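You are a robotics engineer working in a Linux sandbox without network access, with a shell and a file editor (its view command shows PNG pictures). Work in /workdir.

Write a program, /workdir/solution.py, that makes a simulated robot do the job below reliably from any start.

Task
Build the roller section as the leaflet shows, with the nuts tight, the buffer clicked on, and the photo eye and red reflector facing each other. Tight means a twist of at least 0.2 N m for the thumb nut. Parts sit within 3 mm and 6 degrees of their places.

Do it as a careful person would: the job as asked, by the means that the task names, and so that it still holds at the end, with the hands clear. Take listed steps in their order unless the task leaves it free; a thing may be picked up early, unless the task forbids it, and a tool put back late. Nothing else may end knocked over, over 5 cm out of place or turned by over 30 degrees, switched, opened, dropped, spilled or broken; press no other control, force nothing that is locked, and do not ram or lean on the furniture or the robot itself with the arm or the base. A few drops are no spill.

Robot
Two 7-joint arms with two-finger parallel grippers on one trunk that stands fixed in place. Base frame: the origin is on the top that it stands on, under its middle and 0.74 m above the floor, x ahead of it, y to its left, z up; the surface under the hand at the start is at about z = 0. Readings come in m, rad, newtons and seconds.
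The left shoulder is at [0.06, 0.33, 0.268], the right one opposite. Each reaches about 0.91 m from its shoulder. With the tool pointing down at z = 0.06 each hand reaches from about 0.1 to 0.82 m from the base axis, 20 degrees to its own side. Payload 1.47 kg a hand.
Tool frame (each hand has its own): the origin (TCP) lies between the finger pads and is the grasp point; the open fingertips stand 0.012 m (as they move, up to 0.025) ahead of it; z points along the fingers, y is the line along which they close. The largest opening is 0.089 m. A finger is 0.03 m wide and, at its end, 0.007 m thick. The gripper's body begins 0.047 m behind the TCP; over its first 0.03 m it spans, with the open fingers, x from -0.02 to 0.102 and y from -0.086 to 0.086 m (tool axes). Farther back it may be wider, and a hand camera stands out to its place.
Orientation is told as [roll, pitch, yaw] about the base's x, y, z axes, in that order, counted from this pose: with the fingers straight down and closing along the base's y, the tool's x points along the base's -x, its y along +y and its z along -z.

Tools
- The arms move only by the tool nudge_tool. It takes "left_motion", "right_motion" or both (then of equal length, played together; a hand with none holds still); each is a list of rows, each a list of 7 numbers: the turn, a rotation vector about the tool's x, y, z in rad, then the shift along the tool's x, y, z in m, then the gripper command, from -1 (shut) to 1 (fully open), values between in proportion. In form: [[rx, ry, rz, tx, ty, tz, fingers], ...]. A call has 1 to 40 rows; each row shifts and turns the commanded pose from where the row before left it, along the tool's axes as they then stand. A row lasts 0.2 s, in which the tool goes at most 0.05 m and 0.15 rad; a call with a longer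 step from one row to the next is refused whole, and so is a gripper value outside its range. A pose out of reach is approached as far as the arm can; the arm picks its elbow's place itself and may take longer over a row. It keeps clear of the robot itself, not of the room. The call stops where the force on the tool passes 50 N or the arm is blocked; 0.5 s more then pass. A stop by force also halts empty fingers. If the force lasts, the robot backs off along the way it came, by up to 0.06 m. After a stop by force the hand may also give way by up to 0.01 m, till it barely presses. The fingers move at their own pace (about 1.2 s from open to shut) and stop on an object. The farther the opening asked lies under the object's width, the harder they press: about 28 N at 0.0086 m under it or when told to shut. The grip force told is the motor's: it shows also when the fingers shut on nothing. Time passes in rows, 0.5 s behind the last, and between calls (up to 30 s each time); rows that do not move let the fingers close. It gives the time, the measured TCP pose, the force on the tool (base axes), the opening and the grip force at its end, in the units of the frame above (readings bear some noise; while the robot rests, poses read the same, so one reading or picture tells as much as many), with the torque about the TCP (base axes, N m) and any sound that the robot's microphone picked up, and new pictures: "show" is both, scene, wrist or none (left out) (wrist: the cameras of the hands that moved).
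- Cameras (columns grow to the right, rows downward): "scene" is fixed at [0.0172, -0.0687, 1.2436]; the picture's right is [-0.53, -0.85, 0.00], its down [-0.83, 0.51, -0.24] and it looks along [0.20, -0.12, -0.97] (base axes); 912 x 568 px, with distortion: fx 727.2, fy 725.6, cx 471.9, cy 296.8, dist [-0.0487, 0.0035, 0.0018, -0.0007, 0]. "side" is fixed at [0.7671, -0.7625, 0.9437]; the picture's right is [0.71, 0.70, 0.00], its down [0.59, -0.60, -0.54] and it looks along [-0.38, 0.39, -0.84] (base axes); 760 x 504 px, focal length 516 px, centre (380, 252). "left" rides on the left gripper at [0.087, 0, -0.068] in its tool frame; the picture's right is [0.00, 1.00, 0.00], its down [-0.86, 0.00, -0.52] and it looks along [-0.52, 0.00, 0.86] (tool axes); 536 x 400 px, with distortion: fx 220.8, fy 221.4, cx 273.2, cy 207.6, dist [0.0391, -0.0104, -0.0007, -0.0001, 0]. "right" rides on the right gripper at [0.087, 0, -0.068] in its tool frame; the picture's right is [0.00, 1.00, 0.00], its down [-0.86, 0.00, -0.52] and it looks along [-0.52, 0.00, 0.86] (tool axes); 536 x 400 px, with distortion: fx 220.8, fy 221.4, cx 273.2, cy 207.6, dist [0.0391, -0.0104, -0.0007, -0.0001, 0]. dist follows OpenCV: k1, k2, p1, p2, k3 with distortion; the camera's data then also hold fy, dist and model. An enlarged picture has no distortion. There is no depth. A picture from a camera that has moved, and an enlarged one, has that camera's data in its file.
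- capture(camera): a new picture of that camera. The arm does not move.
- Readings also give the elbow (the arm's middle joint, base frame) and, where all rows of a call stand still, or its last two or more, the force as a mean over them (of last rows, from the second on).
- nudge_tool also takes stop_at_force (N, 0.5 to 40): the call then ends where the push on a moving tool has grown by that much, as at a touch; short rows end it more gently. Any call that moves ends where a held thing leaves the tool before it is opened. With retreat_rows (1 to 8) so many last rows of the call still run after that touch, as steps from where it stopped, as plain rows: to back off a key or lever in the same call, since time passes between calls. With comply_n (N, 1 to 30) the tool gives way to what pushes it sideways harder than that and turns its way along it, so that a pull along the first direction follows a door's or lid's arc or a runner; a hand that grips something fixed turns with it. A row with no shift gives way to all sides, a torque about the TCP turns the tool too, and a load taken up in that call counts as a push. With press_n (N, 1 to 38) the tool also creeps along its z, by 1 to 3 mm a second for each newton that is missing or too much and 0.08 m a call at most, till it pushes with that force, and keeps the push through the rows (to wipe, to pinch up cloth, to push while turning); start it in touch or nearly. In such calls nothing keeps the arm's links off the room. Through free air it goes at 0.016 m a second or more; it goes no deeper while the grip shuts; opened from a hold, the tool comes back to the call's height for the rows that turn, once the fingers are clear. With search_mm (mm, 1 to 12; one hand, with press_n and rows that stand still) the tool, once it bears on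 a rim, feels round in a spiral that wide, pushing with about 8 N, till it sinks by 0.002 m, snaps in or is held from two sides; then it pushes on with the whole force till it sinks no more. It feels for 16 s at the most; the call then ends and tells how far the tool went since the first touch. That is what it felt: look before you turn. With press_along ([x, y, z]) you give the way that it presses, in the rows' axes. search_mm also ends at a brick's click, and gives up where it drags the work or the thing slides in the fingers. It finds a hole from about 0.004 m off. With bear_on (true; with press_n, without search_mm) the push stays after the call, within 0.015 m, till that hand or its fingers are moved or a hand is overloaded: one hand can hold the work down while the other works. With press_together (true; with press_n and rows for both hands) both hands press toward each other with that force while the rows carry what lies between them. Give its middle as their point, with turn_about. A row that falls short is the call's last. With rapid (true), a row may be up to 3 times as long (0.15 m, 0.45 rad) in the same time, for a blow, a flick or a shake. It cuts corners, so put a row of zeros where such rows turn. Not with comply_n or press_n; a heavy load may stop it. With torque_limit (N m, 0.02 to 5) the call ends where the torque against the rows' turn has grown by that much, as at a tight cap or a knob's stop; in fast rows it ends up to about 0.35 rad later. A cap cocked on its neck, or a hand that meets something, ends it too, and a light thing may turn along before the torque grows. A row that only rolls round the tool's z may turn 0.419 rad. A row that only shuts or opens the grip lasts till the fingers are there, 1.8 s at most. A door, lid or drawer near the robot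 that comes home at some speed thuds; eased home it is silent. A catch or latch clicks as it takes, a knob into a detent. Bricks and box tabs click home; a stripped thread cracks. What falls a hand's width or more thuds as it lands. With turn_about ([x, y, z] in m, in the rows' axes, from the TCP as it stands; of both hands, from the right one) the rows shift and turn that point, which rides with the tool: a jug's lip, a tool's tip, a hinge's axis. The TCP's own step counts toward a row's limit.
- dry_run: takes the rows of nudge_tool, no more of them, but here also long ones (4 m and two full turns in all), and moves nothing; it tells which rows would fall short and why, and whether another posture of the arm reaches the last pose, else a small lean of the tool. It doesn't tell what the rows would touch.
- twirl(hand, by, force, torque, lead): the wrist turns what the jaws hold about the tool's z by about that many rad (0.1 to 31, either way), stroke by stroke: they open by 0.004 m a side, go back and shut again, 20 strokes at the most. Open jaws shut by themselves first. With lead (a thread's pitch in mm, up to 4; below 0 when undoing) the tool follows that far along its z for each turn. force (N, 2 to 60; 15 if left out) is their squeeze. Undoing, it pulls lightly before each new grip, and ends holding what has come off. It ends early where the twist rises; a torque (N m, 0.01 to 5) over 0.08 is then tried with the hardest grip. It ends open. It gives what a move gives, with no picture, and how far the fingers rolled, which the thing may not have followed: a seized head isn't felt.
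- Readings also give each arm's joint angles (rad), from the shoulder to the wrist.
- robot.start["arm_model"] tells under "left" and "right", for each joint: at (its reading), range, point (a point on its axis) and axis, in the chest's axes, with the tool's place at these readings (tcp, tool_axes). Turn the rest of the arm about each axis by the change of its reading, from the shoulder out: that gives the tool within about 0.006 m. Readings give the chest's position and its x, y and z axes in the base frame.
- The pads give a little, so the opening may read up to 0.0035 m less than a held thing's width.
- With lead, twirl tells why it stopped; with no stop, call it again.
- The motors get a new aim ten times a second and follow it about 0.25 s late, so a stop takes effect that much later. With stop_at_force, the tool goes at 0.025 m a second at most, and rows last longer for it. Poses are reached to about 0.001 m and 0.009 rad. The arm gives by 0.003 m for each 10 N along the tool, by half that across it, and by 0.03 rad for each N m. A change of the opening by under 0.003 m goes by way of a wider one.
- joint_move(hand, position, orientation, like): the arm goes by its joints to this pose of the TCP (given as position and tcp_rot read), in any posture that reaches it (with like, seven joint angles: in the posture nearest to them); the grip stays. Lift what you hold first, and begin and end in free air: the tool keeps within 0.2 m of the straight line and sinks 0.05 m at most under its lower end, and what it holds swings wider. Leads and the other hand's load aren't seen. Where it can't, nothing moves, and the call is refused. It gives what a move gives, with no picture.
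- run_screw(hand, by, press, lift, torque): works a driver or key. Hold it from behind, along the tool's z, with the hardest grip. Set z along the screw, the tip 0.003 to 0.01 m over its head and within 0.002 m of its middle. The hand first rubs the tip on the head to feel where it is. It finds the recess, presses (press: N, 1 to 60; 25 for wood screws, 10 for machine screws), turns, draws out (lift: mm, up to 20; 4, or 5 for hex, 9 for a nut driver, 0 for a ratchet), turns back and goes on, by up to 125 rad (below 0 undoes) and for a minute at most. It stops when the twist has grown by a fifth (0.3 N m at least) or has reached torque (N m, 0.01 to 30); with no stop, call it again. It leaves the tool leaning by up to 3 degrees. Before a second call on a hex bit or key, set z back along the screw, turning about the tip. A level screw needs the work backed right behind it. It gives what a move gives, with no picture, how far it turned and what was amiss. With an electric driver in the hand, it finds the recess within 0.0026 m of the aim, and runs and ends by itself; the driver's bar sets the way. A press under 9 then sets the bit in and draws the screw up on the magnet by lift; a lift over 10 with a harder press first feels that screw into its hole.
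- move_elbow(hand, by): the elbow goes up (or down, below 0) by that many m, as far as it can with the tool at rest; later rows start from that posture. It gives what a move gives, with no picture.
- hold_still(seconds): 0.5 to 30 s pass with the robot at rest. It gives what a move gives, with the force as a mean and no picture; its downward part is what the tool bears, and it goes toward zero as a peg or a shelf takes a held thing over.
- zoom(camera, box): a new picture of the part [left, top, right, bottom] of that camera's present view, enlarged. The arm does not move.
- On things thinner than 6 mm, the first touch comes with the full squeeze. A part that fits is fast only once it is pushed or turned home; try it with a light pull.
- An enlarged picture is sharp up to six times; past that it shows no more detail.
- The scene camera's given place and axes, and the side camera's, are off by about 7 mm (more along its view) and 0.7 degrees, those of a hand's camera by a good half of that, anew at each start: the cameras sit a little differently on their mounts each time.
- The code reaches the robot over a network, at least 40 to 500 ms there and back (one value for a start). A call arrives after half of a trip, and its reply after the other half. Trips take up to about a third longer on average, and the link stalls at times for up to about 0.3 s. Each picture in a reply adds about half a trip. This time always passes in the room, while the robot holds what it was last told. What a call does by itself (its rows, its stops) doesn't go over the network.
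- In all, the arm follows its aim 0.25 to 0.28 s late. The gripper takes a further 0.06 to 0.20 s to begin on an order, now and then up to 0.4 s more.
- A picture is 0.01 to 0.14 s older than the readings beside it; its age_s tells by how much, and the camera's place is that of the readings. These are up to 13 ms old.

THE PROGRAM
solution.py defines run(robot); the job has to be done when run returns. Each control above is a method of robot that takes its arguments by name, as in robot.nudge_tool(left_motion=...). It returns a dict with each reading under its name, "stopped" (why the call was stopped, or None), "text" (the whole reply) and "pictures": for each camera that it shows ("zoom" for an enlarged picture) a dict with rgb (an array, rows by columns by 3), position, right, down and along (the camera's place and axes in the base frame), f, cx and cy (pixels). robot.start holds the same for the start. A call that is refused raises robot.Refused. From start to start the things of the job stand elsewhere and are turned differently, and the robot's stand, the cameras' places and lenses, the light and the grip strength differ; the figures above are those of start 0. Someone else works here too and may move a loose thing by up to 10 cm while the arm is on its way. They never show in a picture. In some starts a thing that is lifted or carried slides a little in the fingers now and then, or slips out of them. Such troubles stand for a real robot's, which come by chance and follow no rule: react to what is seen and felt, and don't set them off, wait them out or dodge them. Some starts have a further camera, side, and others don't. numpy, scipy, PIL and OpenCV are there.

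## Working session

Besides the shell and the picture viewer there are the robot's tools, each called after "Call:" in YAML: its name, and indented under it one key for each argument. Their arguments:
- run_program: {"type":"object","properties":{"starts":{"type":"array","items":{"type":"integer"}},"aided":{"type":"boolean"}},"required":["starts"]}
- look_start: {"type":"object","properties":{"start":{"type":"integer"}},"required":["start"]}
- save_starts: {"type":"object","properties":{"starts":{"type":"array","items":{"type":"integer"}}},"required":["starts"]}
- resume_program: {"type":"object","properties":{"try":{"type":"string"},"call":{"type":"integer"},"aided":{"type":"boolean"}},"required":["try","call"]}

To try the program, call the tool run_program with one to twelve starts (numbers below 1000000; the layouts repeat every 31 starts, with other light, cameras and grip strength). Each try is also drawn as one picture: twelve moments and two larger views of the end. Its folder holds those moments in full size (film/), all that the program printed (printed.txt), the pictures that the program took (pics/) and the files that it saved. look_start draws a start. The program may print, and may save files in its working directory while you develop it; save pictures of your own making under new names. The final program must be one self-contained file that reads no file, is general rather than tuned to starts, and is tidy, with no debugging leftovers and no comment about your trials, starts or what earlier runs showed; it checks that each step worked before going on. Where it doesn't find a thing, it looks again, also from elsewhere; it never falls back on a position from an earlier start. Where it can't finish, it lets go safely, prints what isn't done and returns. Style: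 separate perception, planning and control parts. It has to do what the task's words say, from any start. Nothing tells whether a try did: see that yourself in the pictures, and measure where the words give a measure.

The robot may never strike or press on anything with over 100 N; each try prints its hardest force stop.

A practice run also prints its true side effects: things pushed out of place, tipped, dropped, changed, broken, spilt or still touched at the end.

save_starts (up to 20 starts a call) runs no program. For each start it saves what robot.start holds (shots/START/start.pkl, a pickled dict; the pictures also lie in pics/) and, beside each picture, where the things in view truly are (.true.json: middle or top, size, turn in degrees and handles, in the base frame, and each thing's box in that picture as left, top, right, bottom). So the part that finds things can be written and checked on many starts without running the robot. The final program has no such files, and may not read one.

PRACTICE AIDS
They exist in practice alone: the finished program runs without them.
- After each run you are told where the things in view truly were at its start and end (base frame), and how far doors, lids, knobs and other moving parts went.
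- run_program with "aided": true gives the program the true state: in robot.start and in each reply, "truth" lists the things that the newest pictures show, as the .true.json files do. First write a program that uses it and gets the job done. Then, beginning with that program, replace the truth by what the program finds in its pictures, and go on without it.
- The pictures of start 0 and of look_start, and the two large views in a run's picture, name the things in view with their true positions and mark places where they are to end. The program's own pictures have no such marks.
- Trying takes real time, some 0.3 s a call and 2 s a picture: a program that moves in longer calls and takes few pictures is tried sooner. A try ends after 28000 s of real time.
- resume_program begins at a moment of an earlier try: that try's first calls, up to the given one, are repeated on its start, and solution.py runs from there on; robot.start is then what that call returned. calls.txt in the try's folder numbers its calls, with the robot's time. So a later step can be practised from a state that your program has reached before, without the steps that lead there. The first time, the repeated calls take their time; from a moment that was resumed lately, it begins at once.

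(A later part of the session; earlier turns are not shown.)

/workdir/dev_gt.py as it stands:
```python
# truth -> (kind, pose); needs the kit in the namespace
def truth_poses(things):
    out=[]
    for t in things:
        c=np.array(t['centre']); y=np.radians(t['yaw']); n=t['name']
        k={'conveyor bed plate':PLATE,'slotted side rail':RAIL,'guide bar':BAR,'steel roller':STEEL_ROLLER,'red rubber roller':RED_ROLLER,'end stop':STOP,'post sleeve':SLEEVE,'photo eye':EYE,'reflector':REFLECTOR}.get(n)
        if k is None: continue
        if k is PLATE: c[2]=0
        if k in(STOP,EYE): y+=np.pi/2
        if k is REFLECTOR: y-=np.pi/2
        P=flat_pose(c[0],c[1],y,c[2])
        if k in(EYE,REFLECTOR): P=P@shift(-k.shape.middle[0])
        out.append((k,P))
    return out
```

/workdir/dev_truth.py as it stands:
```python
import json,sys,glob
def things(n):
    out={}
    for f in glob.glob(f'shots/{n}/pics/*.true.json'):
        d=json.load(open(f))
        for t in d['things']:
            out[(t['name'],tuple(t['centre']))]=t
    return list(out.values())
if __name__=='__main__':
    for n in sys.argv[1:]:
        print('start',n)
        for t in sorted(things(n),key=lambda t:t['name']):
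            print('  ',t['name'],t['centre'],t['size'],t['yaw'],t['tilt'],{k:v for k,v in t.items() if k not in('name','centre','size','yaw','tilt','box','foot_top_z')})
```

Call:
run_program:
  starts: [49,52,55,56,57,58,59,61]
  aided: true

```text
start 49: the program ran to its end; ended at 1937 s after 667 calls; force stops 0; side effects: none; picture: runs/026_start49/film.png
truly, at the start (base frame, m): conveyor bed plate middle [0.398, -0.027, 0.046], turned -89.0 degrees; slotted side rail middle [0.336, -0.243, 0.018], turned -2.0 degrees; guide bar middle [0.474, -0.365, 0.009], turned 6.0 degrees; slotted side rail middle [0.378, -0.307, 0.018], turned 0.0 degrees; guide bar middle [0.419, -0.468, 0.009], turned -12.0 degrees; steel roller middle [0.111, 0.096, 0.016], turned -114.0 degrees; steel roller middle [0.268, 0.384, 0.016], turned -180.0 degrees; steel roller middle [0.498, 0.299, 0.022], turned -89.0 degrees; red rubber roller middle [0.405, 0.297, 0.022], turned -89.0 degrees; steel roller middle [0.396, 0.535, 0.016], turned 165.0 degrees; red rubber roller middle [0.452, 0.298, 0.022], turned -89.0 degrees; end stop middle [0.276, 0.44, 0.031], turned -65.0 degrees; post sleeve middle [0.227, -0.198, 0.028], turned -140.0 degrees; post sleeve middle [0.118, -0.211, 0.028], turned 88.0 degrees; photo eye middle [0.223, -0.077, 0.011], turned 30.0 degrees; reflector middle [0.239, -0.021, 0.011], turned -170.0 degrees
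truly, at the end (base frame, m): conveyor bed plate middle [0.398, -0.027, 0.046], turned -89.0 degrees; slotted side rail middle [0.327, -0.011, 0.028], turned 91.0 degrees; guide bar middle [0.328, -0.01, 0.055], turned 91.0 degrees; slotted side rail middle [0.468, -0.009, 0.028], turned 91.0 degrees; guide bar middle [0.468, -0.009, 0.055], turned 91.0 degrees; steel roller middle [0.395, 0.106, 0.038], turned -179.0 degrees; steel roller middle [0.398, -0.078, 0.038], turned -179.0 degrees; steel roller middle [0.396, 0.014, 0.038], turned 1.0 degrees; red rubber roller middle [0.396, -0.032, 0.038], turned 1.0 degrees; steel roller middle [0.395, 0.059, 0.038], turned -179.0 degrees; red rubber roller middle [0.399, -0.125, 0.038], turned 1.0 degrees; end stop middle [0.401, -0.193, 0.041], turned -89.0 degrees; post sleeve middle [0.496, -0.054, 0.038], turned -89.0 degrees; post sleeve middle [0.3, -0.058, 0.038], turned 1.0 degrees; photo eye middle [0.308, -0.058, 0.077], turned -89.0 degrees; reflector middle [0.493, -0.055, 0.077], turned -89.0 degrees
[41] stock lacking: [] weak: []
[126] the steel roller can't be gripped where it lies, so it is pushed along
[356] the thumb nut can't be gripped where it lies, so it is pushed along
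[414] the thumb nut can't be gripped where it lies, so it is pushed along
[667] end; done 20 t 1937 cpu 142 MB 786

start 52: the program ran to its end; ended at 936 s after 393 calls; force stops 0; side effects: none; picture: runs/026_start52/film.png
truly, at the start (base frame, m): conveyor bed plate middle [0.445, -0.095, 0.046], turned -88.0 degrees; slotted side rail middle [0.36, -0.345, 0.018], turned 0.0 degrees; guide bar middle [0.433, -0.583, 0.009], turned -19.0 degrees; slotted side rail middle [0.296, -0.41, 0.018], turned 6.0 degrees; guide bar middle [0.291, -0.487, 0.009], turned 4.0 degrees; steel roller middle [0.241, 0.182, 0.022], turned -90.0 degrees; steel roller middle [0.347, 0.436, 0.016], turned -155.0 degrees; steel roller middle [0.474, 0.182, 0.022], turned -90.0 degrees; red rubber roller middle [0.589, 0.233, 0.016], turned 64.0 degrees; steel roller middle [0.288, 0.182, 0.022], turned -90.0 degrees; red rubber roller middle [0.427, 0.182, 0.022], turned -90.0 degrees; end stop middle [0.212, 0.323, 0.031], turned -110.0 degrees; post sleeve middle [0.409, -0.31, 0.028], turned -142.0 degrees; post sleeve middle [0.097, -0.033, 0.028], turned -37.0 degrees; photo eye middle [0.232, -0.14, 0.011], turned -26.0 degrees; reflector middle [0.145, 0.07, 0.011], turned -180.0 degrees
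truly, at the end (base frame, m): conveyor bed plate middle [0.445, -0.095, 0.046], turned -88.0 degrees; slotted side rail middle [0.515, -0.076, 0.028], turned 92.0 degrees; guide bar middle [0.433, -0.583, 0.009], turned -19.0 degrees; slotted side rail middle [0.296, -0.41, 0.018], turned 6.0 degrees; guide bar middle [0.291, -0.487, 0.009], turned 4.0 degrees; steel roller middle [0.241, 0.182, 0.022], turned -90.0 degrees; steel roller middle [0.347, 0.436, 0.016], turned -155.0 degrees; steel roller middle [0.474, 0.182, 0.022], turned -90.0 degrees; red rubber roller middle [0.589, 0.233, 0.016], turned 64.0 degrees; steel roller middle [0.288, 0.182, 0.022], turned -90.0 degrees; red rubber roller middle [0.427, 0.182, 0.022], turned -90.0 degrees; end stop middle [0.212, 0.323, 0.031], turned -110.0 degrees; post sleeve middle [0.408, -0.307, 0.028], turned -140.0 degrees; post sleeve middle [0.097, -0.033, 0.028], turned -37.0 degrees; photo eye middle [0.232, -0.14, 0.011], turned -26.0 degrees; reflector middle [0.145, 0.07, 0.011], turned -180.0 degrees
[72] stock lacking: ['side rail', 'guide bar'] weak: [('leaflet', 0.35), ('post sleeve', 0.46)]
[77] side rail 1: the side rail does not look as expected from close by
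[100] side rail 1: the fingers met something above the side rail
[121] side rail 1: the fingers met something above the side rail
[144] side rail 1: the fingers met something above the side rail
[179] a post sleeve is not seen where it was
[218] a reflector is not seen where it was
[341] a reflector is not seen where it was
[392] Giving up: no side rail was found. Not done: side rail 2, steel roller in slot 1, steel roller in slot 2, steel roller in slot 3, red roller in slot 4, steel roller in slot 5, red roller in slot 6, gu
[393] end; done 1 t 936 cpu 94 MB 408

start 55: the program ran to its end; ended at 1807 s after 650 calls; force stops 0; side effects: none; picture: runs/026_start55/film.png
truly, at the start (base frame, m): conveyor bed plate middle [0.44, 0.012, 0.046], turned 90.0 degrees; slotted side rail middle [0.467, -0.255, 0.018], turned -4.0 degrees; guide bar middle [0.408, -0.534, 0.009], turned -16.0 degrees; slotted side rail middle [0.419, -0.331, 0.018], turned -179.0 degrees; guide bar middle [0.419, -0.409, 0.009], turned -15.0 degrees; steel roller middle [0.221, 0.325, 0.022], turned -91.0 degrees; steel roller middle [0.314, 0.323, 0.022], turned -91.0 degrees; steel roller middle [0.468, 0.501, 0.016], turned 14.0 degrees; red rubber roller middle [0.36, 0.322, 0.022], turned -91.0 degrees; steel roller middle [0.267, 0.324, 0.022], turned -91.0 degrees; red rubber roller middle [0.407, 0.321, 0.022], turned -91.0 degrees; end stop middle [0.282, 0.465, 0.031], turned -121.0 degrees; post sleeve middle [0.253, -0.03, 0.028], turned 126.0 degrees; post sleeve middle [0.16, -0.143, 0.028], turned -167.0 degrees; photo eye middle [0.245, -0.203, 0.011], turned 26.0 degrees; reflector middle [0.277, 0.031, 0.011], turned 18.0 degrees
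truly, at the end (base frame, m): conveyor bed plate middle [0.439, 0.012, 0.046], turned 90.0 degrees; slotted side rail middle [0.51, -0.006, 0.028], turned 90.0 degrees; guide bar middle [0.51, -0.005, 0.055], turned 90.0 degrees; slotted side rail middle [0.369, -0.005, 0.028], turned -90.0 degrees; guide bar middle [0.37, -0.004, 0.055], turned 90.0 degrees; steel roller middle [0.44, 0.064, 0.038], turned 0.0 degrees; steel roller middle [0.439, -0.075, 0.038], turned 0.0 degrees; steel roller middle [0.438, -0.121, 0.038], turned 0.0 degrees; red rubber roller middle [0.439, 0.018, 0.038], turned 0.0 degrees; steel roller middle [0.44, -0.029, 0.038], turned 180.0 degrees; red rubber roller middle [0.44, 0.109, 0.038], turned 0.0 degrees; end stop middle [0.441, 0.178, 0.041], turned -90.0 degrees; post sleeve middle [0.342, 0.042, 0.038], turned 90.0 degrees; post sleeve middle [0.538, 0.041, 0.038], turned -90.0 degrees; photo eye middle [0.53, 0.042, 0.077], turned 89.0 degrees; reflector middle [0.346, 0.041, 0.077], turned 90.0 degrees
[41] stock lacking: [] weak: []
[258] the guide bar can't be gripped where it lies, so it is pushed along
[357] the thumb nut can't be gripped where it lies, so it is pushed along
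[487] the buffer can't be gripped where it lies, so it is pushed along
[530] the post sleeve can't be gripped where it lies, so it is pushed along
[614] the reflector can't be gripped where it lies, so it is pushed along
[650] end; done 20 t 1807 cpu 161 MB 790

start 56: the program ran to its end; ended at 2026 s after 723 calls; force stops 0; side effects: none; picture: runs/026_start56/film.png
truly, at the start (base frame, m): conveyor bed plate middle [0.452, 0.016, 0.046], turned -89.0 degrees; slotted side rail middle [0.285, -0.24, 0.018], turned 0.0 degrees; guide bar middle [0.423, -0.376, 0.009], turned 2.0 degrees; slotted side rail middle [0.405, -0.286, 0.018], turned -2.0 degrees; guide bar middle [0.428, -0.508, 0.009], turned -1.0 degrees; steel roller middle [0.257, 0.293, 0.022], turned -89.0 degrees; steel roller middle [0.35, 0.295, 0.022], turned -89.0 degrees; steel roller middle [0.49, 0.299, 0.022], turned -89.0 degrees; red rubber roller middle [0.397, 0.297, 0.022], turned -89.0 degrees; steel roller middle [0.215, 0.156, 0.016], turned 178.0 degrees; red rubber roller middle [0.527, 0.502, 0.016], turned -83.0 degrees; end stop middle [0.258, 0.432, 0.031], turned -118.0 degrees; post sleeve middle [0.158, 0.038, 0.028], turned 151.0 degrees; post sleeve middle [0.27, 0.045, 0.028], turned -120.0 degrees; photo eye middle [0.147, 0.244, 0.011], turned -154.0 degrees; reflector middle [0.281, -0.047, 0.011], turned 177.0 degrees
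truly, at the end (base frame, m): conveyor bed plate middle [0.452, 0.016, 0.046], turned -89.0 degrees; slotted side rail middle [0.381, 0.032, 0.028], turned 91.0 degrees; guide bar middle [0.522, 0.034, 0.055], turned 91.0 degrees; slotted side rail middle [0.522, 0.034, 0.028], turned 91.0 degrees; guide bar middle [0.382, 0.03, 0.055], turned 91.0 degrees; steel roller middle [0.45, 0.102, 0.038], turned -179.0 degrees; steel roller middle [0.452, -0.036, 0.038], turned 1.0 degrees; steel roller middle [0.449, 0.148, 0.038], turned 1.0 degrees; red rubber roller middle [0.453, -0.083, 0.038], turned 1.0 degrees; steel roller middle [0.45, 0.057, 0.038], turned -179.0 degrees; red rubber roller middle [0.452, 0.01, 0.038], turned -179.0 degrees; end stop middle [0.454, -0.151, 0.041], turned -89.0 degrees; post sleeve middle [0.355, -0.015, 0.038], turned -179.0 degrees; post sleeve middle [0.551, -0.013, 0.038], turned 91.0 degrees; photo eye middle [0.362, -0.015, 0.077], turned -89.0 degrees; reflector middle [0.546, -0.013, 0.077], turned -89.0 degrees
[41] stock lacking: [] weak: []
[68] the side rail can't be gripped where it lies, so it is pushed along
[114] steel roller in slot 1: the fingers did not close on the steel roller
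[220] steel roller in slot 5: the steel roller does not look as expected from close by
[286] the guide bar can't be gripped where it lies, so it is pushed along
[485] thumb nut 4: the thumb nut has slipped out of the fingers
[723] end; done 20 t 2026 cpu 120 MB 760

start 57: the program ran to its end; ended at 1989 s after 618 calls; force stops 0; side effects: none; picture: runs/026_start57/film.png
truly, at the start (base frame, m): conveyor bed plate middle [0.441, -0.061, 0.046], turned -92.0 degrees; slotted side rail middle [0.354, -0.305, 0.018], turned -2.0 degrees; guide bar middle [0.36, -0.391, 0.009], turned 0.0 degrees; slotted side rail middle [0.334, -0.353, 0.018], turned -1.0 degrees; guide bar middle [0.354, -0.523, 0.009], turned 141.0 degrees; steel roller middle [0.268, 0.226, 0.022], turned -84.0 degrees; steel roller middle [0.36, 0.236, 0.022], turned -84.0 degrees; steel roller middle [0.499, 0.251, 0.022], turned -84.0 degrees; red rubber roller middle [0.406, 0.241, 0.022], turned -84.0 degrees; steel roller middle [0.314, 0.231, 0.022], turned -84.0 degrees; red rubber roller middle [0.233, 0.428, 0.016], turned 7.0 degrees; end stop middle [0.211, 0.333, 0.031], turned -80.0 degrees; post sleeve middle [0.126, -0.117, 0.028], turned -105.0 degrees; post sleeve middle [0.091, -0.043, 0.028], turned 131.0 degrees; photo eye middle [0.242, -0.061, 0.011], turned 157.0 degrees; reflector middle [0.256, -0.15, 0.011], turned -38.0 degrees
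truly, at the end (base frame, m): conveyor bed plate middle [0.44, -0.061, 0.046], turned -92.0 degrees; slotted side rail middle [0.51, -0.046, 0.028], turned 88.0 degrees; guide bar middle [0.372, -0.042, 0.055], turned 88.0 degrees; slotted side rail middle [0.371, -0.041, 0.028], turned 88.0 degrees; guide bar middle [0.512, -0.047, 0.055], turned -92.0 degrees; steel roller middle [0.443, 0.026, 0.038], turned 178.0 degrees; steel roller middle [0.438, -0.112, 0.038], turned -2.0 degrees; steel roller middle [0.444, 0.072, 0.038], turned -2.0 degrees; red rubber roller middle [0.436, -0.159, 0.038], turned -2.0 degrees; steel roller middle [0.44, -0.02, 0.038], turned 178.0 degrees; red rubber roller middle [0.441, -0.066, 0.038], turned -2.0 degrees; end stop middle [0.435, -0.228, 0.041], turned -92.0 degrees; post sleeve middle [0.538, -0.094, 0.038], turned -2.0 degrees; post sleeve middle [0.341, -0.086, 0.038], turned 178.0 degrees; photo eye middle [0.349, -0.087, 0.077], turned -92.0 degrees; reflector middle [0.534, -0.094, 0.077], turned -92.0 degrees
[41] stock lacking: [] weak: []
[118] the steel roller can't be gripped where it lies, so it is pushed along
[210] the red roller can't be gripped where it lies, so it is pushed along
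[368] the thumb nut can't be gripped where it lies, so it is pushed along
[618] end; done 20 t 1989 cpu 154 MB 728

start 58: the program ran to its end; ended at 2158 s after 772 calls; force stops 0; side effects: none; picture: runs/026_start58/film.png
truly, at the start (base frame, m): conveyor bed plate middle [0.382, 0.219, 0.046], turned -95.0 degrees; slotted side rail middle [0.225, 0.001, 0.018], turned 0.0 degrees; guide bar middle [0.327, -0.096, 0.009], turned -5.0 degrees; slotted side rail middle [0.242, -0.035, 0.018], turned -1.0 degrees; guide bar middle [0.314, -0.269, 0.009], turned -161.0 degrees; steel roller middle [0.191, 0.528, 0.022], turned -84.0 degrees; steel roller middle [0.022, 0.476, 0.016], turned -106.0 degrees; steel roller middle [0.542, 0.591, 0.016], turned 110.0 degrees; red rubber roller middle [0.33, 0.543, 0.022], turned -84.0 degrees; steel roller middle [0.237, 0.533, 0.022], turned -84.0 degrees; red rubber roller middle [0.166, 0.781, 0.016], turned -138.0 degrees; end stop middle [0.186, 0.657, 0.031], turned -70.0 degrees; post sleeve middle [0.227, 0.359, 0.028], turned 157.0 degrees; post sleeve middle [0.277, -0.156, 0.028], turned 65.0 degrees; photo eye middle [0.214, 0.269, 0.011], turned -124.0 degrees; reflector middle [0.12, 0.436, 0.011], turned 20.0 degrees
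truly, at the end (base frame, m): conveyor bed plate middle [0.382, 0.219, 0.046], turned -95.0 degrees; slotted side rail middle [0.313, 0.242, 0.028], turned 85.0 degrees; guide bar middle [0.453, 0.229, 0.055], turned -95.0 degrees; slotted side rail middle [0.453, 0.231, 0.028], turned 85.0 degrees; guide bar middle [0.314, 0.242, 0.055], turned -95.0 degrees; steel roller middle [0.384, 0.26, 0.038], turned 175.0 degrees; steel roller middle [0.377, 0.168, 0.038], turned 175.0 degrees; steel roller middle [0.391, 0.352, 0.038], turned -4.0 degrees; red rubber roller middle [0.373, 0.122, 0.038], turned 175.0 degrees; steel roller middle [0.389, 0.306, 0.038], turned 175.0 degrees; red rubber roller middle [0.38, 0.214, 0.038], turned 175.0 degrees; end stop middle [0.368, 0.054, 0.041], turned -95.0 degrees; post sleeve middle [0.282, 0.197, 0.038], turned 85.0 degrees; post sleeve middle [0.477, 0.182, 0.038], turned 86.0 degrees; photo eye middle [0.289, 0.197, 0.077], turned -94.0 degrees; reflector middle [0.473, 0.183, 0.077], turned -94.0 degrees
[41] stock lacking: [] weak: []
[232] the guide bar can't be gripped where it lies, so it is pushed along
[255] guide bar 1: the guide bar does not look as expected from close by
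[306] the guide bar can't be gripped where it lies, so it is pushed along
[772] end; done 20 t 2158 cpu 141 MB 744

start 59: the program ran to its end; ended at 2170 s after 707 calls; force stops 0; side effects: none; picture: runs/026_start59/film.png
truly, at the start (base frame, m): conveyor bed plate middle [0.445, -0.057, 0.046], turned -87.0 degrees; slotted side rail middle [0.373, -0.308, 0.018], turned -180.0 degrees; guide bar middle [0.356, -0.444, 0.009], turned 1.0 degrees; slotted side rail middle [0.327, -0.363, 0.018], turned 7.0 degrees; guide bar middle [0.459, -0.497, 0.009], turned -2.0 degrees; steel roller middle [0.224, 0.243, 0.022], turned -93.0 degrees; steel roller middle [0.317, 0.238, 0.022], turned -93.0 degrees; steel roller middle [0.371, 0.468, 0.016], turned -146.0 degrees; red rubber roller middle [0.364, 0.236, 0.022], turned -93.0 degrees; steel roller middle [0.271, 0.241, 0.022], turned -93.0 degrees; red rubber roller middle [0.599, 0.343, 0.016], turned -101.0 degrees; end stop middle [0.33, 0.359, 0.031], turned -95.0 degrees; post sleeve middle [0.251, -0.039, 0.028], turned -111.0 degrees; post sleeve middle [0.202, 0.005, 0.028], turned -94.0 degrees; photo eye middle [0.108, -0.04, 0.011], turned 66.0 degrees; reflector middle [0.067, -0.192, 0.011], turned -91.0 degrees
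truly, at the end (base frame, m): conveyor bed plate middle [0.442, -0.063, 0.046], turned -88.0 degrees; slotted side rail middle [0.511, -0.044, 0.028], turned -88.0 degrees; guide bar middle [0.371, -0.049, 0.055], turned 92.0 degrees; slotted side rail middle [0.37, -0.049, 0.028], turned 92.0 degrees; guide bar middle [0.51, -0.044, 0.055], turned 92.0 degrees; steel roller middle [0.444, -0.115, 0.038], turned -178.0 degrees; steel roller middle [0.439, 0.023, 0.038], turned 2.0 degrees; steel roller middle [0.437, 0.068, 0.038], turned -178.0 degrees; red rubber roller middle [0.441, -0.069, 0.038], turned 2.0 degrees; steel roller middle [0.44, -0.023, 0.038], turned -178.0 degrees; red rubber roller middle [0.445, -0.161, 0.038], turned -178.0 degrees; end stop middle [0.448, -0.229, 0.041], turned 92.0 degrees; post sleeve middle [0.541, -0.089, 0.038], turned -178.0 degrees; post sleeve middle [0.345, -0.096, 0.038], turned -177.0 degrees; photo eye middle [0.352, -0.096, 0.077], turned -88.0 degrees; reflector middle [0.537, -0.088, 0.077], turned -88.0 degrees
[43] stock lacking: [] weak: []
[101] the side rail can't be gripped where it lies, so it is pushed along
[206] red roller in slot 4: the red roller has slipped out of the fingers
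[217] a post sleeve is not seen where it was
[597] the post sleeve can't be gripped where it lies, so it is pushed along
[707] end; done 20 t 2170 cpu 104 MB 768

start 61: the program ran to its end; ended at 2642 s after 984 calls; force stops 0; side effects: none; picture: runs/026_start61/film.png
truly, at the start (base frame, m): conveyor bed plate middle [0.411, -0.134, 0.046], turned 89.0 degrees; slotted side rail middle [0.352, -0.342, 0.018], turned 0.0 degrees; guide bar middle [0.315, -0.582, 0.009], turned 21.0 degrees; slotted side rail middle [0.304, -0.409, 0.018], turned 5.0 degrees; guide bar middle [0.239, -0.475, 0.009], turned -3.0 degrees; steel roller middle [0.245, 0.2, 0.022], turned -90.0 degrees; steel roller middle [0.338, 0.2, 0.022], turned -90.0 degrees; steel roller middle [0.477, 0.2, 0.022], turned -90.0 degrees; red rubber roller middle [0.34, 0.084, 0.016], turned 2.0 degrees; steel roller middle [0.291, 0.2, 0.022], turned -90.0 degrees; red rubber roller middle [0.319, 0.41, 0.016], turned -1.0 degrees; end stop middle [0.244, 0.311, 0.031], turned -87.0 degrees; post sleeve middle [0.261, -0.279, 0.028], turned 153.0 degrees; post sleeve middle [0.111, -0.208, 0.028], turned 144.0 degrees; photo eye middle [0.153, -0.26, 0.011], turned -170.0 degrees; reflector middle [0.207, 0.043, 0.011], turned -88.0 degrees
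truly, at the end (base frame, m): conveyor bed plate middle [0.411, -0.134, 0.046], turned 89.0 degrees; slotted side rail middle [0.481, -0.152, 0.028], turned -91.0 degrees; guide bar middle [0.34, -0.149, 0.055], turned 89.0 degrees; slotted side rail middle [0.341, -0.15, 0.028], turned 89.0 degrees; guide bar middle [0.482, -0.151, 0.055], turned 89.0 degrees; steel roller middle [0.411, -0.174, 0.038], turned 179.0 degrees; steel roller middle [0.409, -0.221, 0.038], turned 179.0 degrees; steel roller middle [0.408, -0.267, 0.038], turned 179.0 degrees; red rubber roller middle [0.413, -0.036, 0.038], turned -1.0 degrees; steel roller middle [0.411, -0.083, 0.038], turned 179.0 degrees; red rubber roller middle [0.412, -0.128, 0.038], turned -1.0 degrees; end stop middle [0.415, 0.032, 0.041], turned -91.0 degrees; post sleeve middle [0.314, -0.103, 0.038], turned 179.0 degrees; post sleeve middle [0.51, -0.106, 0.038], turned 89.0 degrees; photo eye middle [0.503, -0.105, 0.077], turned 89.0 degrees; reflector middle [0.317, -0.102, 0.077], turned 89.0 degrees
[39] stock lacking: [] weak: []
[54] side rail 1: the side rail has slipped out of the fingers
[78] side rail 1: the side rail does not look as expected from close by
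[120] the side rail can't be gripped where it lies, so it is pushed along
[235] the steel roller can't be gripped where it lies, so it is pushed along
[276] the red roller can't be gripped where it lies, so it is pushed along
[303] red roller in slot 6: the red roller has slipped out of the fingers
[365] the guide bar can't be gripped where it lies, so it is pushed along
[367] guide bar 2: the fingers met something beside the guide bar
[410] thumb nut 1: the thumb nut has slipped out of the fingers
[510] thumb nut 2: the thumb nut has slipped out of the fingers
[630] the thumb nut can't be gripped where it lies, so it is pushed along
[659] thumb nut 4: the thumb nut has slipped out of the fingers
[948] reflector: the reflector has slipped out of the fingers
[984] end; done 20 t 2642 cpu 194 MB 764
```

```bash
cd /workdir && cat runs/026_start52/notes.txt | head -80; cat dev_show.py; cat dev_load.py; ls runs/026_start52/pics | head -60
```

```text
[0 t=0 cpu=1]  env {'OPENBLAS_NUM_THREADS': '1', 'OMP_NUM_THREADS': '1'}
[72 t=174 cpu=15] stock lacking: ['side rail', 'guide bar'] weak: [('leaflet', 0.35), ('post sleeve', 0.46)]
[77 t=187 cpu=16]   slid side rail
[77 t=187 cpu=16] side rail 1: the side rail does not look as expected from close by
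[88 t=210 cpu=16]   plate 0.8 [-0.   0.7]
[94 t=223 cpu=19]   found side rail [(0.85, False, [360.0, -345.0, 18.0], [-0.0, 0.0, 1.0]), (0.86, False, [360.0, -345.0, 18.0], [-0.0, -0.0, 1.0])]
[99 t=232 cpu=20]   near side rail 0.89 [np.float64(0.83)] [-0.2 -0.2]
[100 t=235 cpu=20] side rail 1: the fingers met something above the side rail
[109 t=253 cpu=20]   plate 0.83 [ 0.5 -0. ]
[115 t=265 cpu=24]   found side rail [(0.87, False, [360.0, -345.0, 18.0], [0.0, -0.0, 1.0]), (0.82, False, [360.0, -345.0, 18.0], [-0.0, -0.0, 1.0])]
[120 t=277 cpu=25]   near side rail 0.89 [np.float64(1.0)] [-0.6  0.2]
[121 t=280 cpu=25] side rail 1: the fingers met something above the side rail
[130 t=298 cpu=25]   plate 0.78 [-0.  0.]
[138 t=318 cpu=28]   found side rail [(0.88, False, [360.0, -345.0, 18.0], [-0.0, 0.0, 1.0]), (0.89, False, [360.0, -345.0, 18.0], [-0.0, 0.0, 1.0])]
[143 t=328 cpu=30]   near side rail 0.89 [np.float64(0.91)] [0.2 0. ]
[144 t=330 cpu=30] side rail 1: the fingers met something above the side rail
[153 t=348 cpu=30]   plate 0.8 [ 0.3 -0.1]
[159 t=361 cpu=33]   found side rail [(0.88, False, [360.0, -345.0, 18.0], [-0.0, -0.0, 1.0]), (0.87, False, [360.0, -345.0, 18.0], [-0.0, 0.0, 1.0])]
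[164 t=372 cpu=34]   near side rail 0.9 [np.float64(1.0)] [-0.2  0.2]
[168 t=382 cpu=34]  picked side rail right detour cost 8.2 lean 15 at [ 0.36  -0.345  0.018] width 15.8
[179 t=412 cpu=35] a post sleeve is not seen where it was
[185 t=426 cpu=40]   found side rail [(0.84, False, [601.0, -460.0, 18.0], [-0.0, -0.0, 1.0]), (0.83, False, [601.0, -460.0, 18.0], [-0.0, -0.0, 1.0])]
[191 t=440 cpu=40]   plate 0.7 [-1.  -0.1]
[218 t=496 cpu=44]   plate 0.87 [ 0.4 -0.4]
[218 t=496 cpu=44] a reflector is not seen where it was
[231 t=540 cpu=50]   plate 0.81 [-0.2 -0. ]
[237 t=554 cpu=54]   found post sleeve [(0.8, True, [647.0, -219.0, 20.0], [-0.1, -0.33, 0.94])]
[243 t=566 cpu=55]   found post sleeve [(0.64, True, [639.0, -184.0, 29.0], [-0.07, -0.82, 0.57])]
[272 t=625 cpu=55]   plate 0.76 [ 0.1 -0.4]
[278 t=646 cpu=62]   found post sleeve [(0.52, False, [711.0, 75.0, 10.0], [0.0, 1.0, 0.0]), (0.49, True, [724.0, -1.0, 27.0], [-0.81, -0.08, 0.58])]
[290 t=676 cpu=72]   found reflector [(0.76, False, [145.0, 66.0, 11.0], [0.0, 0.0, 1.0]), (0.78, False, [145.0, 66.0, 11.0], [-0.0, 0.0, 1.0])]
[301 t=709 cpu=73]   near side rail 0.89 [np.float64(0.79)] [0.3 0.3]
[305 t=718 cpu=73]  picked side rail right final cost 0.9 lean 0 at [ 0.595 -0.46   0.018] width 16.2
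[307 t=725 cpu=73]   in hand side rail 0.68 0.2 -0.6 -0.1
[308 t=725 cpu=74]   plate 0.9 [0.2 0.3]
[313 t=739 cpu=74]   seat side rail 41.3 -0.4 aside 0.9 [-0.1 -0.1] 
[316 t=744 cpu=74]   verify 0.9 [-0.8 -0.2  0.4] -0.0
[316 t=744 cpu=74] side rail 1: done
[341 t=792 cpu=74]   plate 0.75 [-0.1 -0.2]
[341 t=792 cpu=74] a reflector is not seen where it was
[354 t=837 cpu=81]   plate 0.74 [-0.4 -0. ]
[385 t=903 cpu=86]   plate 0.71 [ 0.3 -0.1]
[392 t=926 cpu=94]   found side rail [(0.45, True, [538.0, -71.0, 71.0], [-0.14, 0.9, 0.4])]
[392 t=926 cpu=94] Giving up: no side rail was found. Not done: side rail 2, steel roller in slot 1, steel roller in slot 2, steel roller in slot 3, red roller in slot 4, steel roller in slot 5, red roller in slot 6, guide bar 1, guide bar 2, thumb nut 1, thumb nut 2, thumb nut 3, thumb nut 4, end stop, buffer, post sleeve 1, post sleeve 2, photo eye, reflector
[393 t=936 cpu=94] end; done 1 t 936 cpu 94 MB 408
import sys
exec(open('/workdir/dev_load.py').read())
# usage: RUN n,n,... [cols] [truth name] ; n may be n@x:y:size for a crop
run=sys.argv[1]; log=load_log(run); ims=[]; ns=[]
for a in sys.argv[2].split(','):
    n=int(a.split('@')[0])
    while log[n][0]!='zoom': n+=1
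    im=picture(log[n])['rgb']
    if '@' in a:
        x,y,s=map(int,a.split('@')[1].split(':')); im=cv2.resize(im[max(0,y-s*3//8):y+s*3//8,max(0,x-s//2):x+s//2],(536,396),interpolation=cv2.INTER_CUBIC)
    ims.append(im); ns.append(n)
sheet(ims,int(sys.argv[3]) if len(sys.argv)>3 else 3,'/tmp/s.png',[str(n) for n in ns])
if len(sys.argv)>4:
    for n in ns:
        print(n,[(t['centre'],t.get('yaw'),t.get('tilt')) for t in log[n][2].get('truth') or [] if sys.argv[4] in t.get('name')])
import glob,pickle,time,sys
for f in sorted(glob.glob('/workdir/src/[0-9]*.py')): exec(compile(open(f).read(),f,'exec'))
exec(open('/workdir/dev_gt.py').read())
from dev_util import sheet
import dev_truth
np.set_printoptions(precision=2,suppress=True,linewidth=200)
def tool_of(r,h): return pose_of(r[h+'_position'],Rotation.from_euler('xyz',r[h+'_tcp_rot']).as_matrix())@FINGERS_DOWN
def load_views(run):
    cams={h:Camera() for h in HANDS}; V=[]
    for h,r,p,t in pickle.load(open(f'/workdir/runs/{run}/log.pkl','rb')):
        V.append(View(p,cams[h],tool_of(r,h),r[h+'_opening'])); V[-1].hand=h; V[-1].tag=t
    return cams,V
def drawn(v,things,k=1):
    im=cv2.resize(v.rgb,None,fx=k,fy=k,interpolation=cv2.INTER_CUBIC)
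    for t in things:
        o=Outline(v,t.kind.shape,t.pose,[b for b in things if b is not t],most=600)
        if len(o.points):
            for p in o.project(t.pose)[0]: cv2.circle(im,tuple(np.round((p+0.5)*k-0.5).astype(int)),1 if k>1 else 0,(255,0,255),-1)
    return im

def symmetries(k): return [f@s for f in ([np.eye(4),FLIP] if k.flips else [np.eye(4)]) for s in spins(k.spin)]
def err(t,G):
    c=[(gap(t.pose@s,g)[0]+0.01*gap(t.pose@s,g)[1],gap(t.pose@s,g)) for k,g in G if k is t.kind for s in symmetries(t.kind)]
    return '' if not c else '%.1f/%.0f'%(min(c)[1][0]*1000,np.degrees(min(c)[1][1]))
from PIL import Image
import os,json
def load_log(run):
    run=glob.glob(f'/workdir/runs/{run}')[0]
    log=pickle.load(open(run+'/log.pkl','rb')); pics=sorted(glob.glob(run+'/pics/*_zoom.png'),key=lambda f:int(os.path.basename(f).split('_')[0])); k=0
    for e in log:
        if e[0]=='zoom': e[2]['pictures']['zoom']['file']=pics[k]; k+=1
    return log
def picture(e):
    p=dict(e[2]['pictures']['zoom']); p['rgb']=np.array(Image.open(p['file']).convert('RGB')); return p
def views_of(run,first=0,last=10**9,calibrated=False):
    log=load_log(run); cams={h:Camera() for h in HANDS}; V=[]
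    if calibrated:
        for h,c in load_scene(run)[1].items(): cams[h]=c
    for i,e in enumerate(log):
        if 'left_position' in e[2]: r=e[2]
        if e[0]=='zoom' and first<=i<=last:
            h=e[1]['camera']; v=View(picture(e),cams[h],tool_of(r,h),r[h+'_opening']); v.hand=h; v.n=i; v.truth=e[2].get('truth'); V.append(v)
    return cams,V
KINDS={k.name:k for k in (*PARTS,RACK,PLATE,LEAFLET)}
def load_scene(run):
    T,lo,hi,C=pickle.load(open(glob.glob(f'/workdir/runs/{run}')[0]+'/scene.pkl','rb'))
    T=[Thing(KINDS[n],p,s) for n,p,s in T]
    sc=Scene.__new__(Scene); sc.plate=T[0]; sc.built=[]; sc.bumps=[]; sc.table=Map(lo,hi); sc.leaflet=next((t for t in T if t.kind is LEAFLET),None)
    sc.loose=[t for t in T if t.kind not in(PLATE,LEAFLET)]
    return sc,{h:Camera(*c) for h,c in C.items()}
class Diverged(BaseException): pass
class Replay:
    """Plays a log back to the program."""
    class Refused(Exception): pass
    def __init__(s,run,until=10**9):
        s.log=load_log(run); s.i=0; s.until=until; s.start=dict(s.log[0][2])
        for p in s.start['pictures'].values(): p['rgb']=np.zeros((400,536,3),np.uint8)
    def __getattr__(s,name):
        def call(**kw):
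            s.i+=1
            if s.i>=min(len(s.log),s.until) or s.log[s.i][0]!=name: raise Diverged(s.i,name)
            e=s.log[s.i]
            return dict(e[2],pictures={'zoom':picture(e)}) if name=='zoom' else e[2]
        return call
000_left.json
000_left.png
000_right.json
000_right.png
000_scene.json
000_scene.png
000_side.json
000_side.png
008_zoom.json
008_zoom.png
010_zoom.json
010_zoom.png
013_zoom.json
013_zoom.png
015_zoom.json
015_zoom.png
018_zoom.json
018_zoom.png
020_zoom.json
020_zoom.png
027_zoom.json
027_zoom.png
029_zoom.json
029_zoom.png
032_zoom.json
032_zoom.png
034_zoom.json
034_zoom.png
037_zoom.json
037_zoom.png
039_zoom.json
039_zoom.png
042_zoom.json
042_zoom.png
044_zoom.json
044_zoom.png
047_zoom.json
047_zoom.png
052_zoom.json
052_zoom.png
054_zoom.json
054_zoom.png
057_zoom.json
057_zoom.png
060_zoom.json
060_zoom.png
062_zoom.json
062_zoom.png
065_zoom.json
065_zoom.png
067_zoom.json
067_zoom.png
070_zoom.json
070_zoom.png
072_zoom.json
072_zoom.png
075_zoom.json
075_zoom.png
078_zoom.json
078_zoom.png
```

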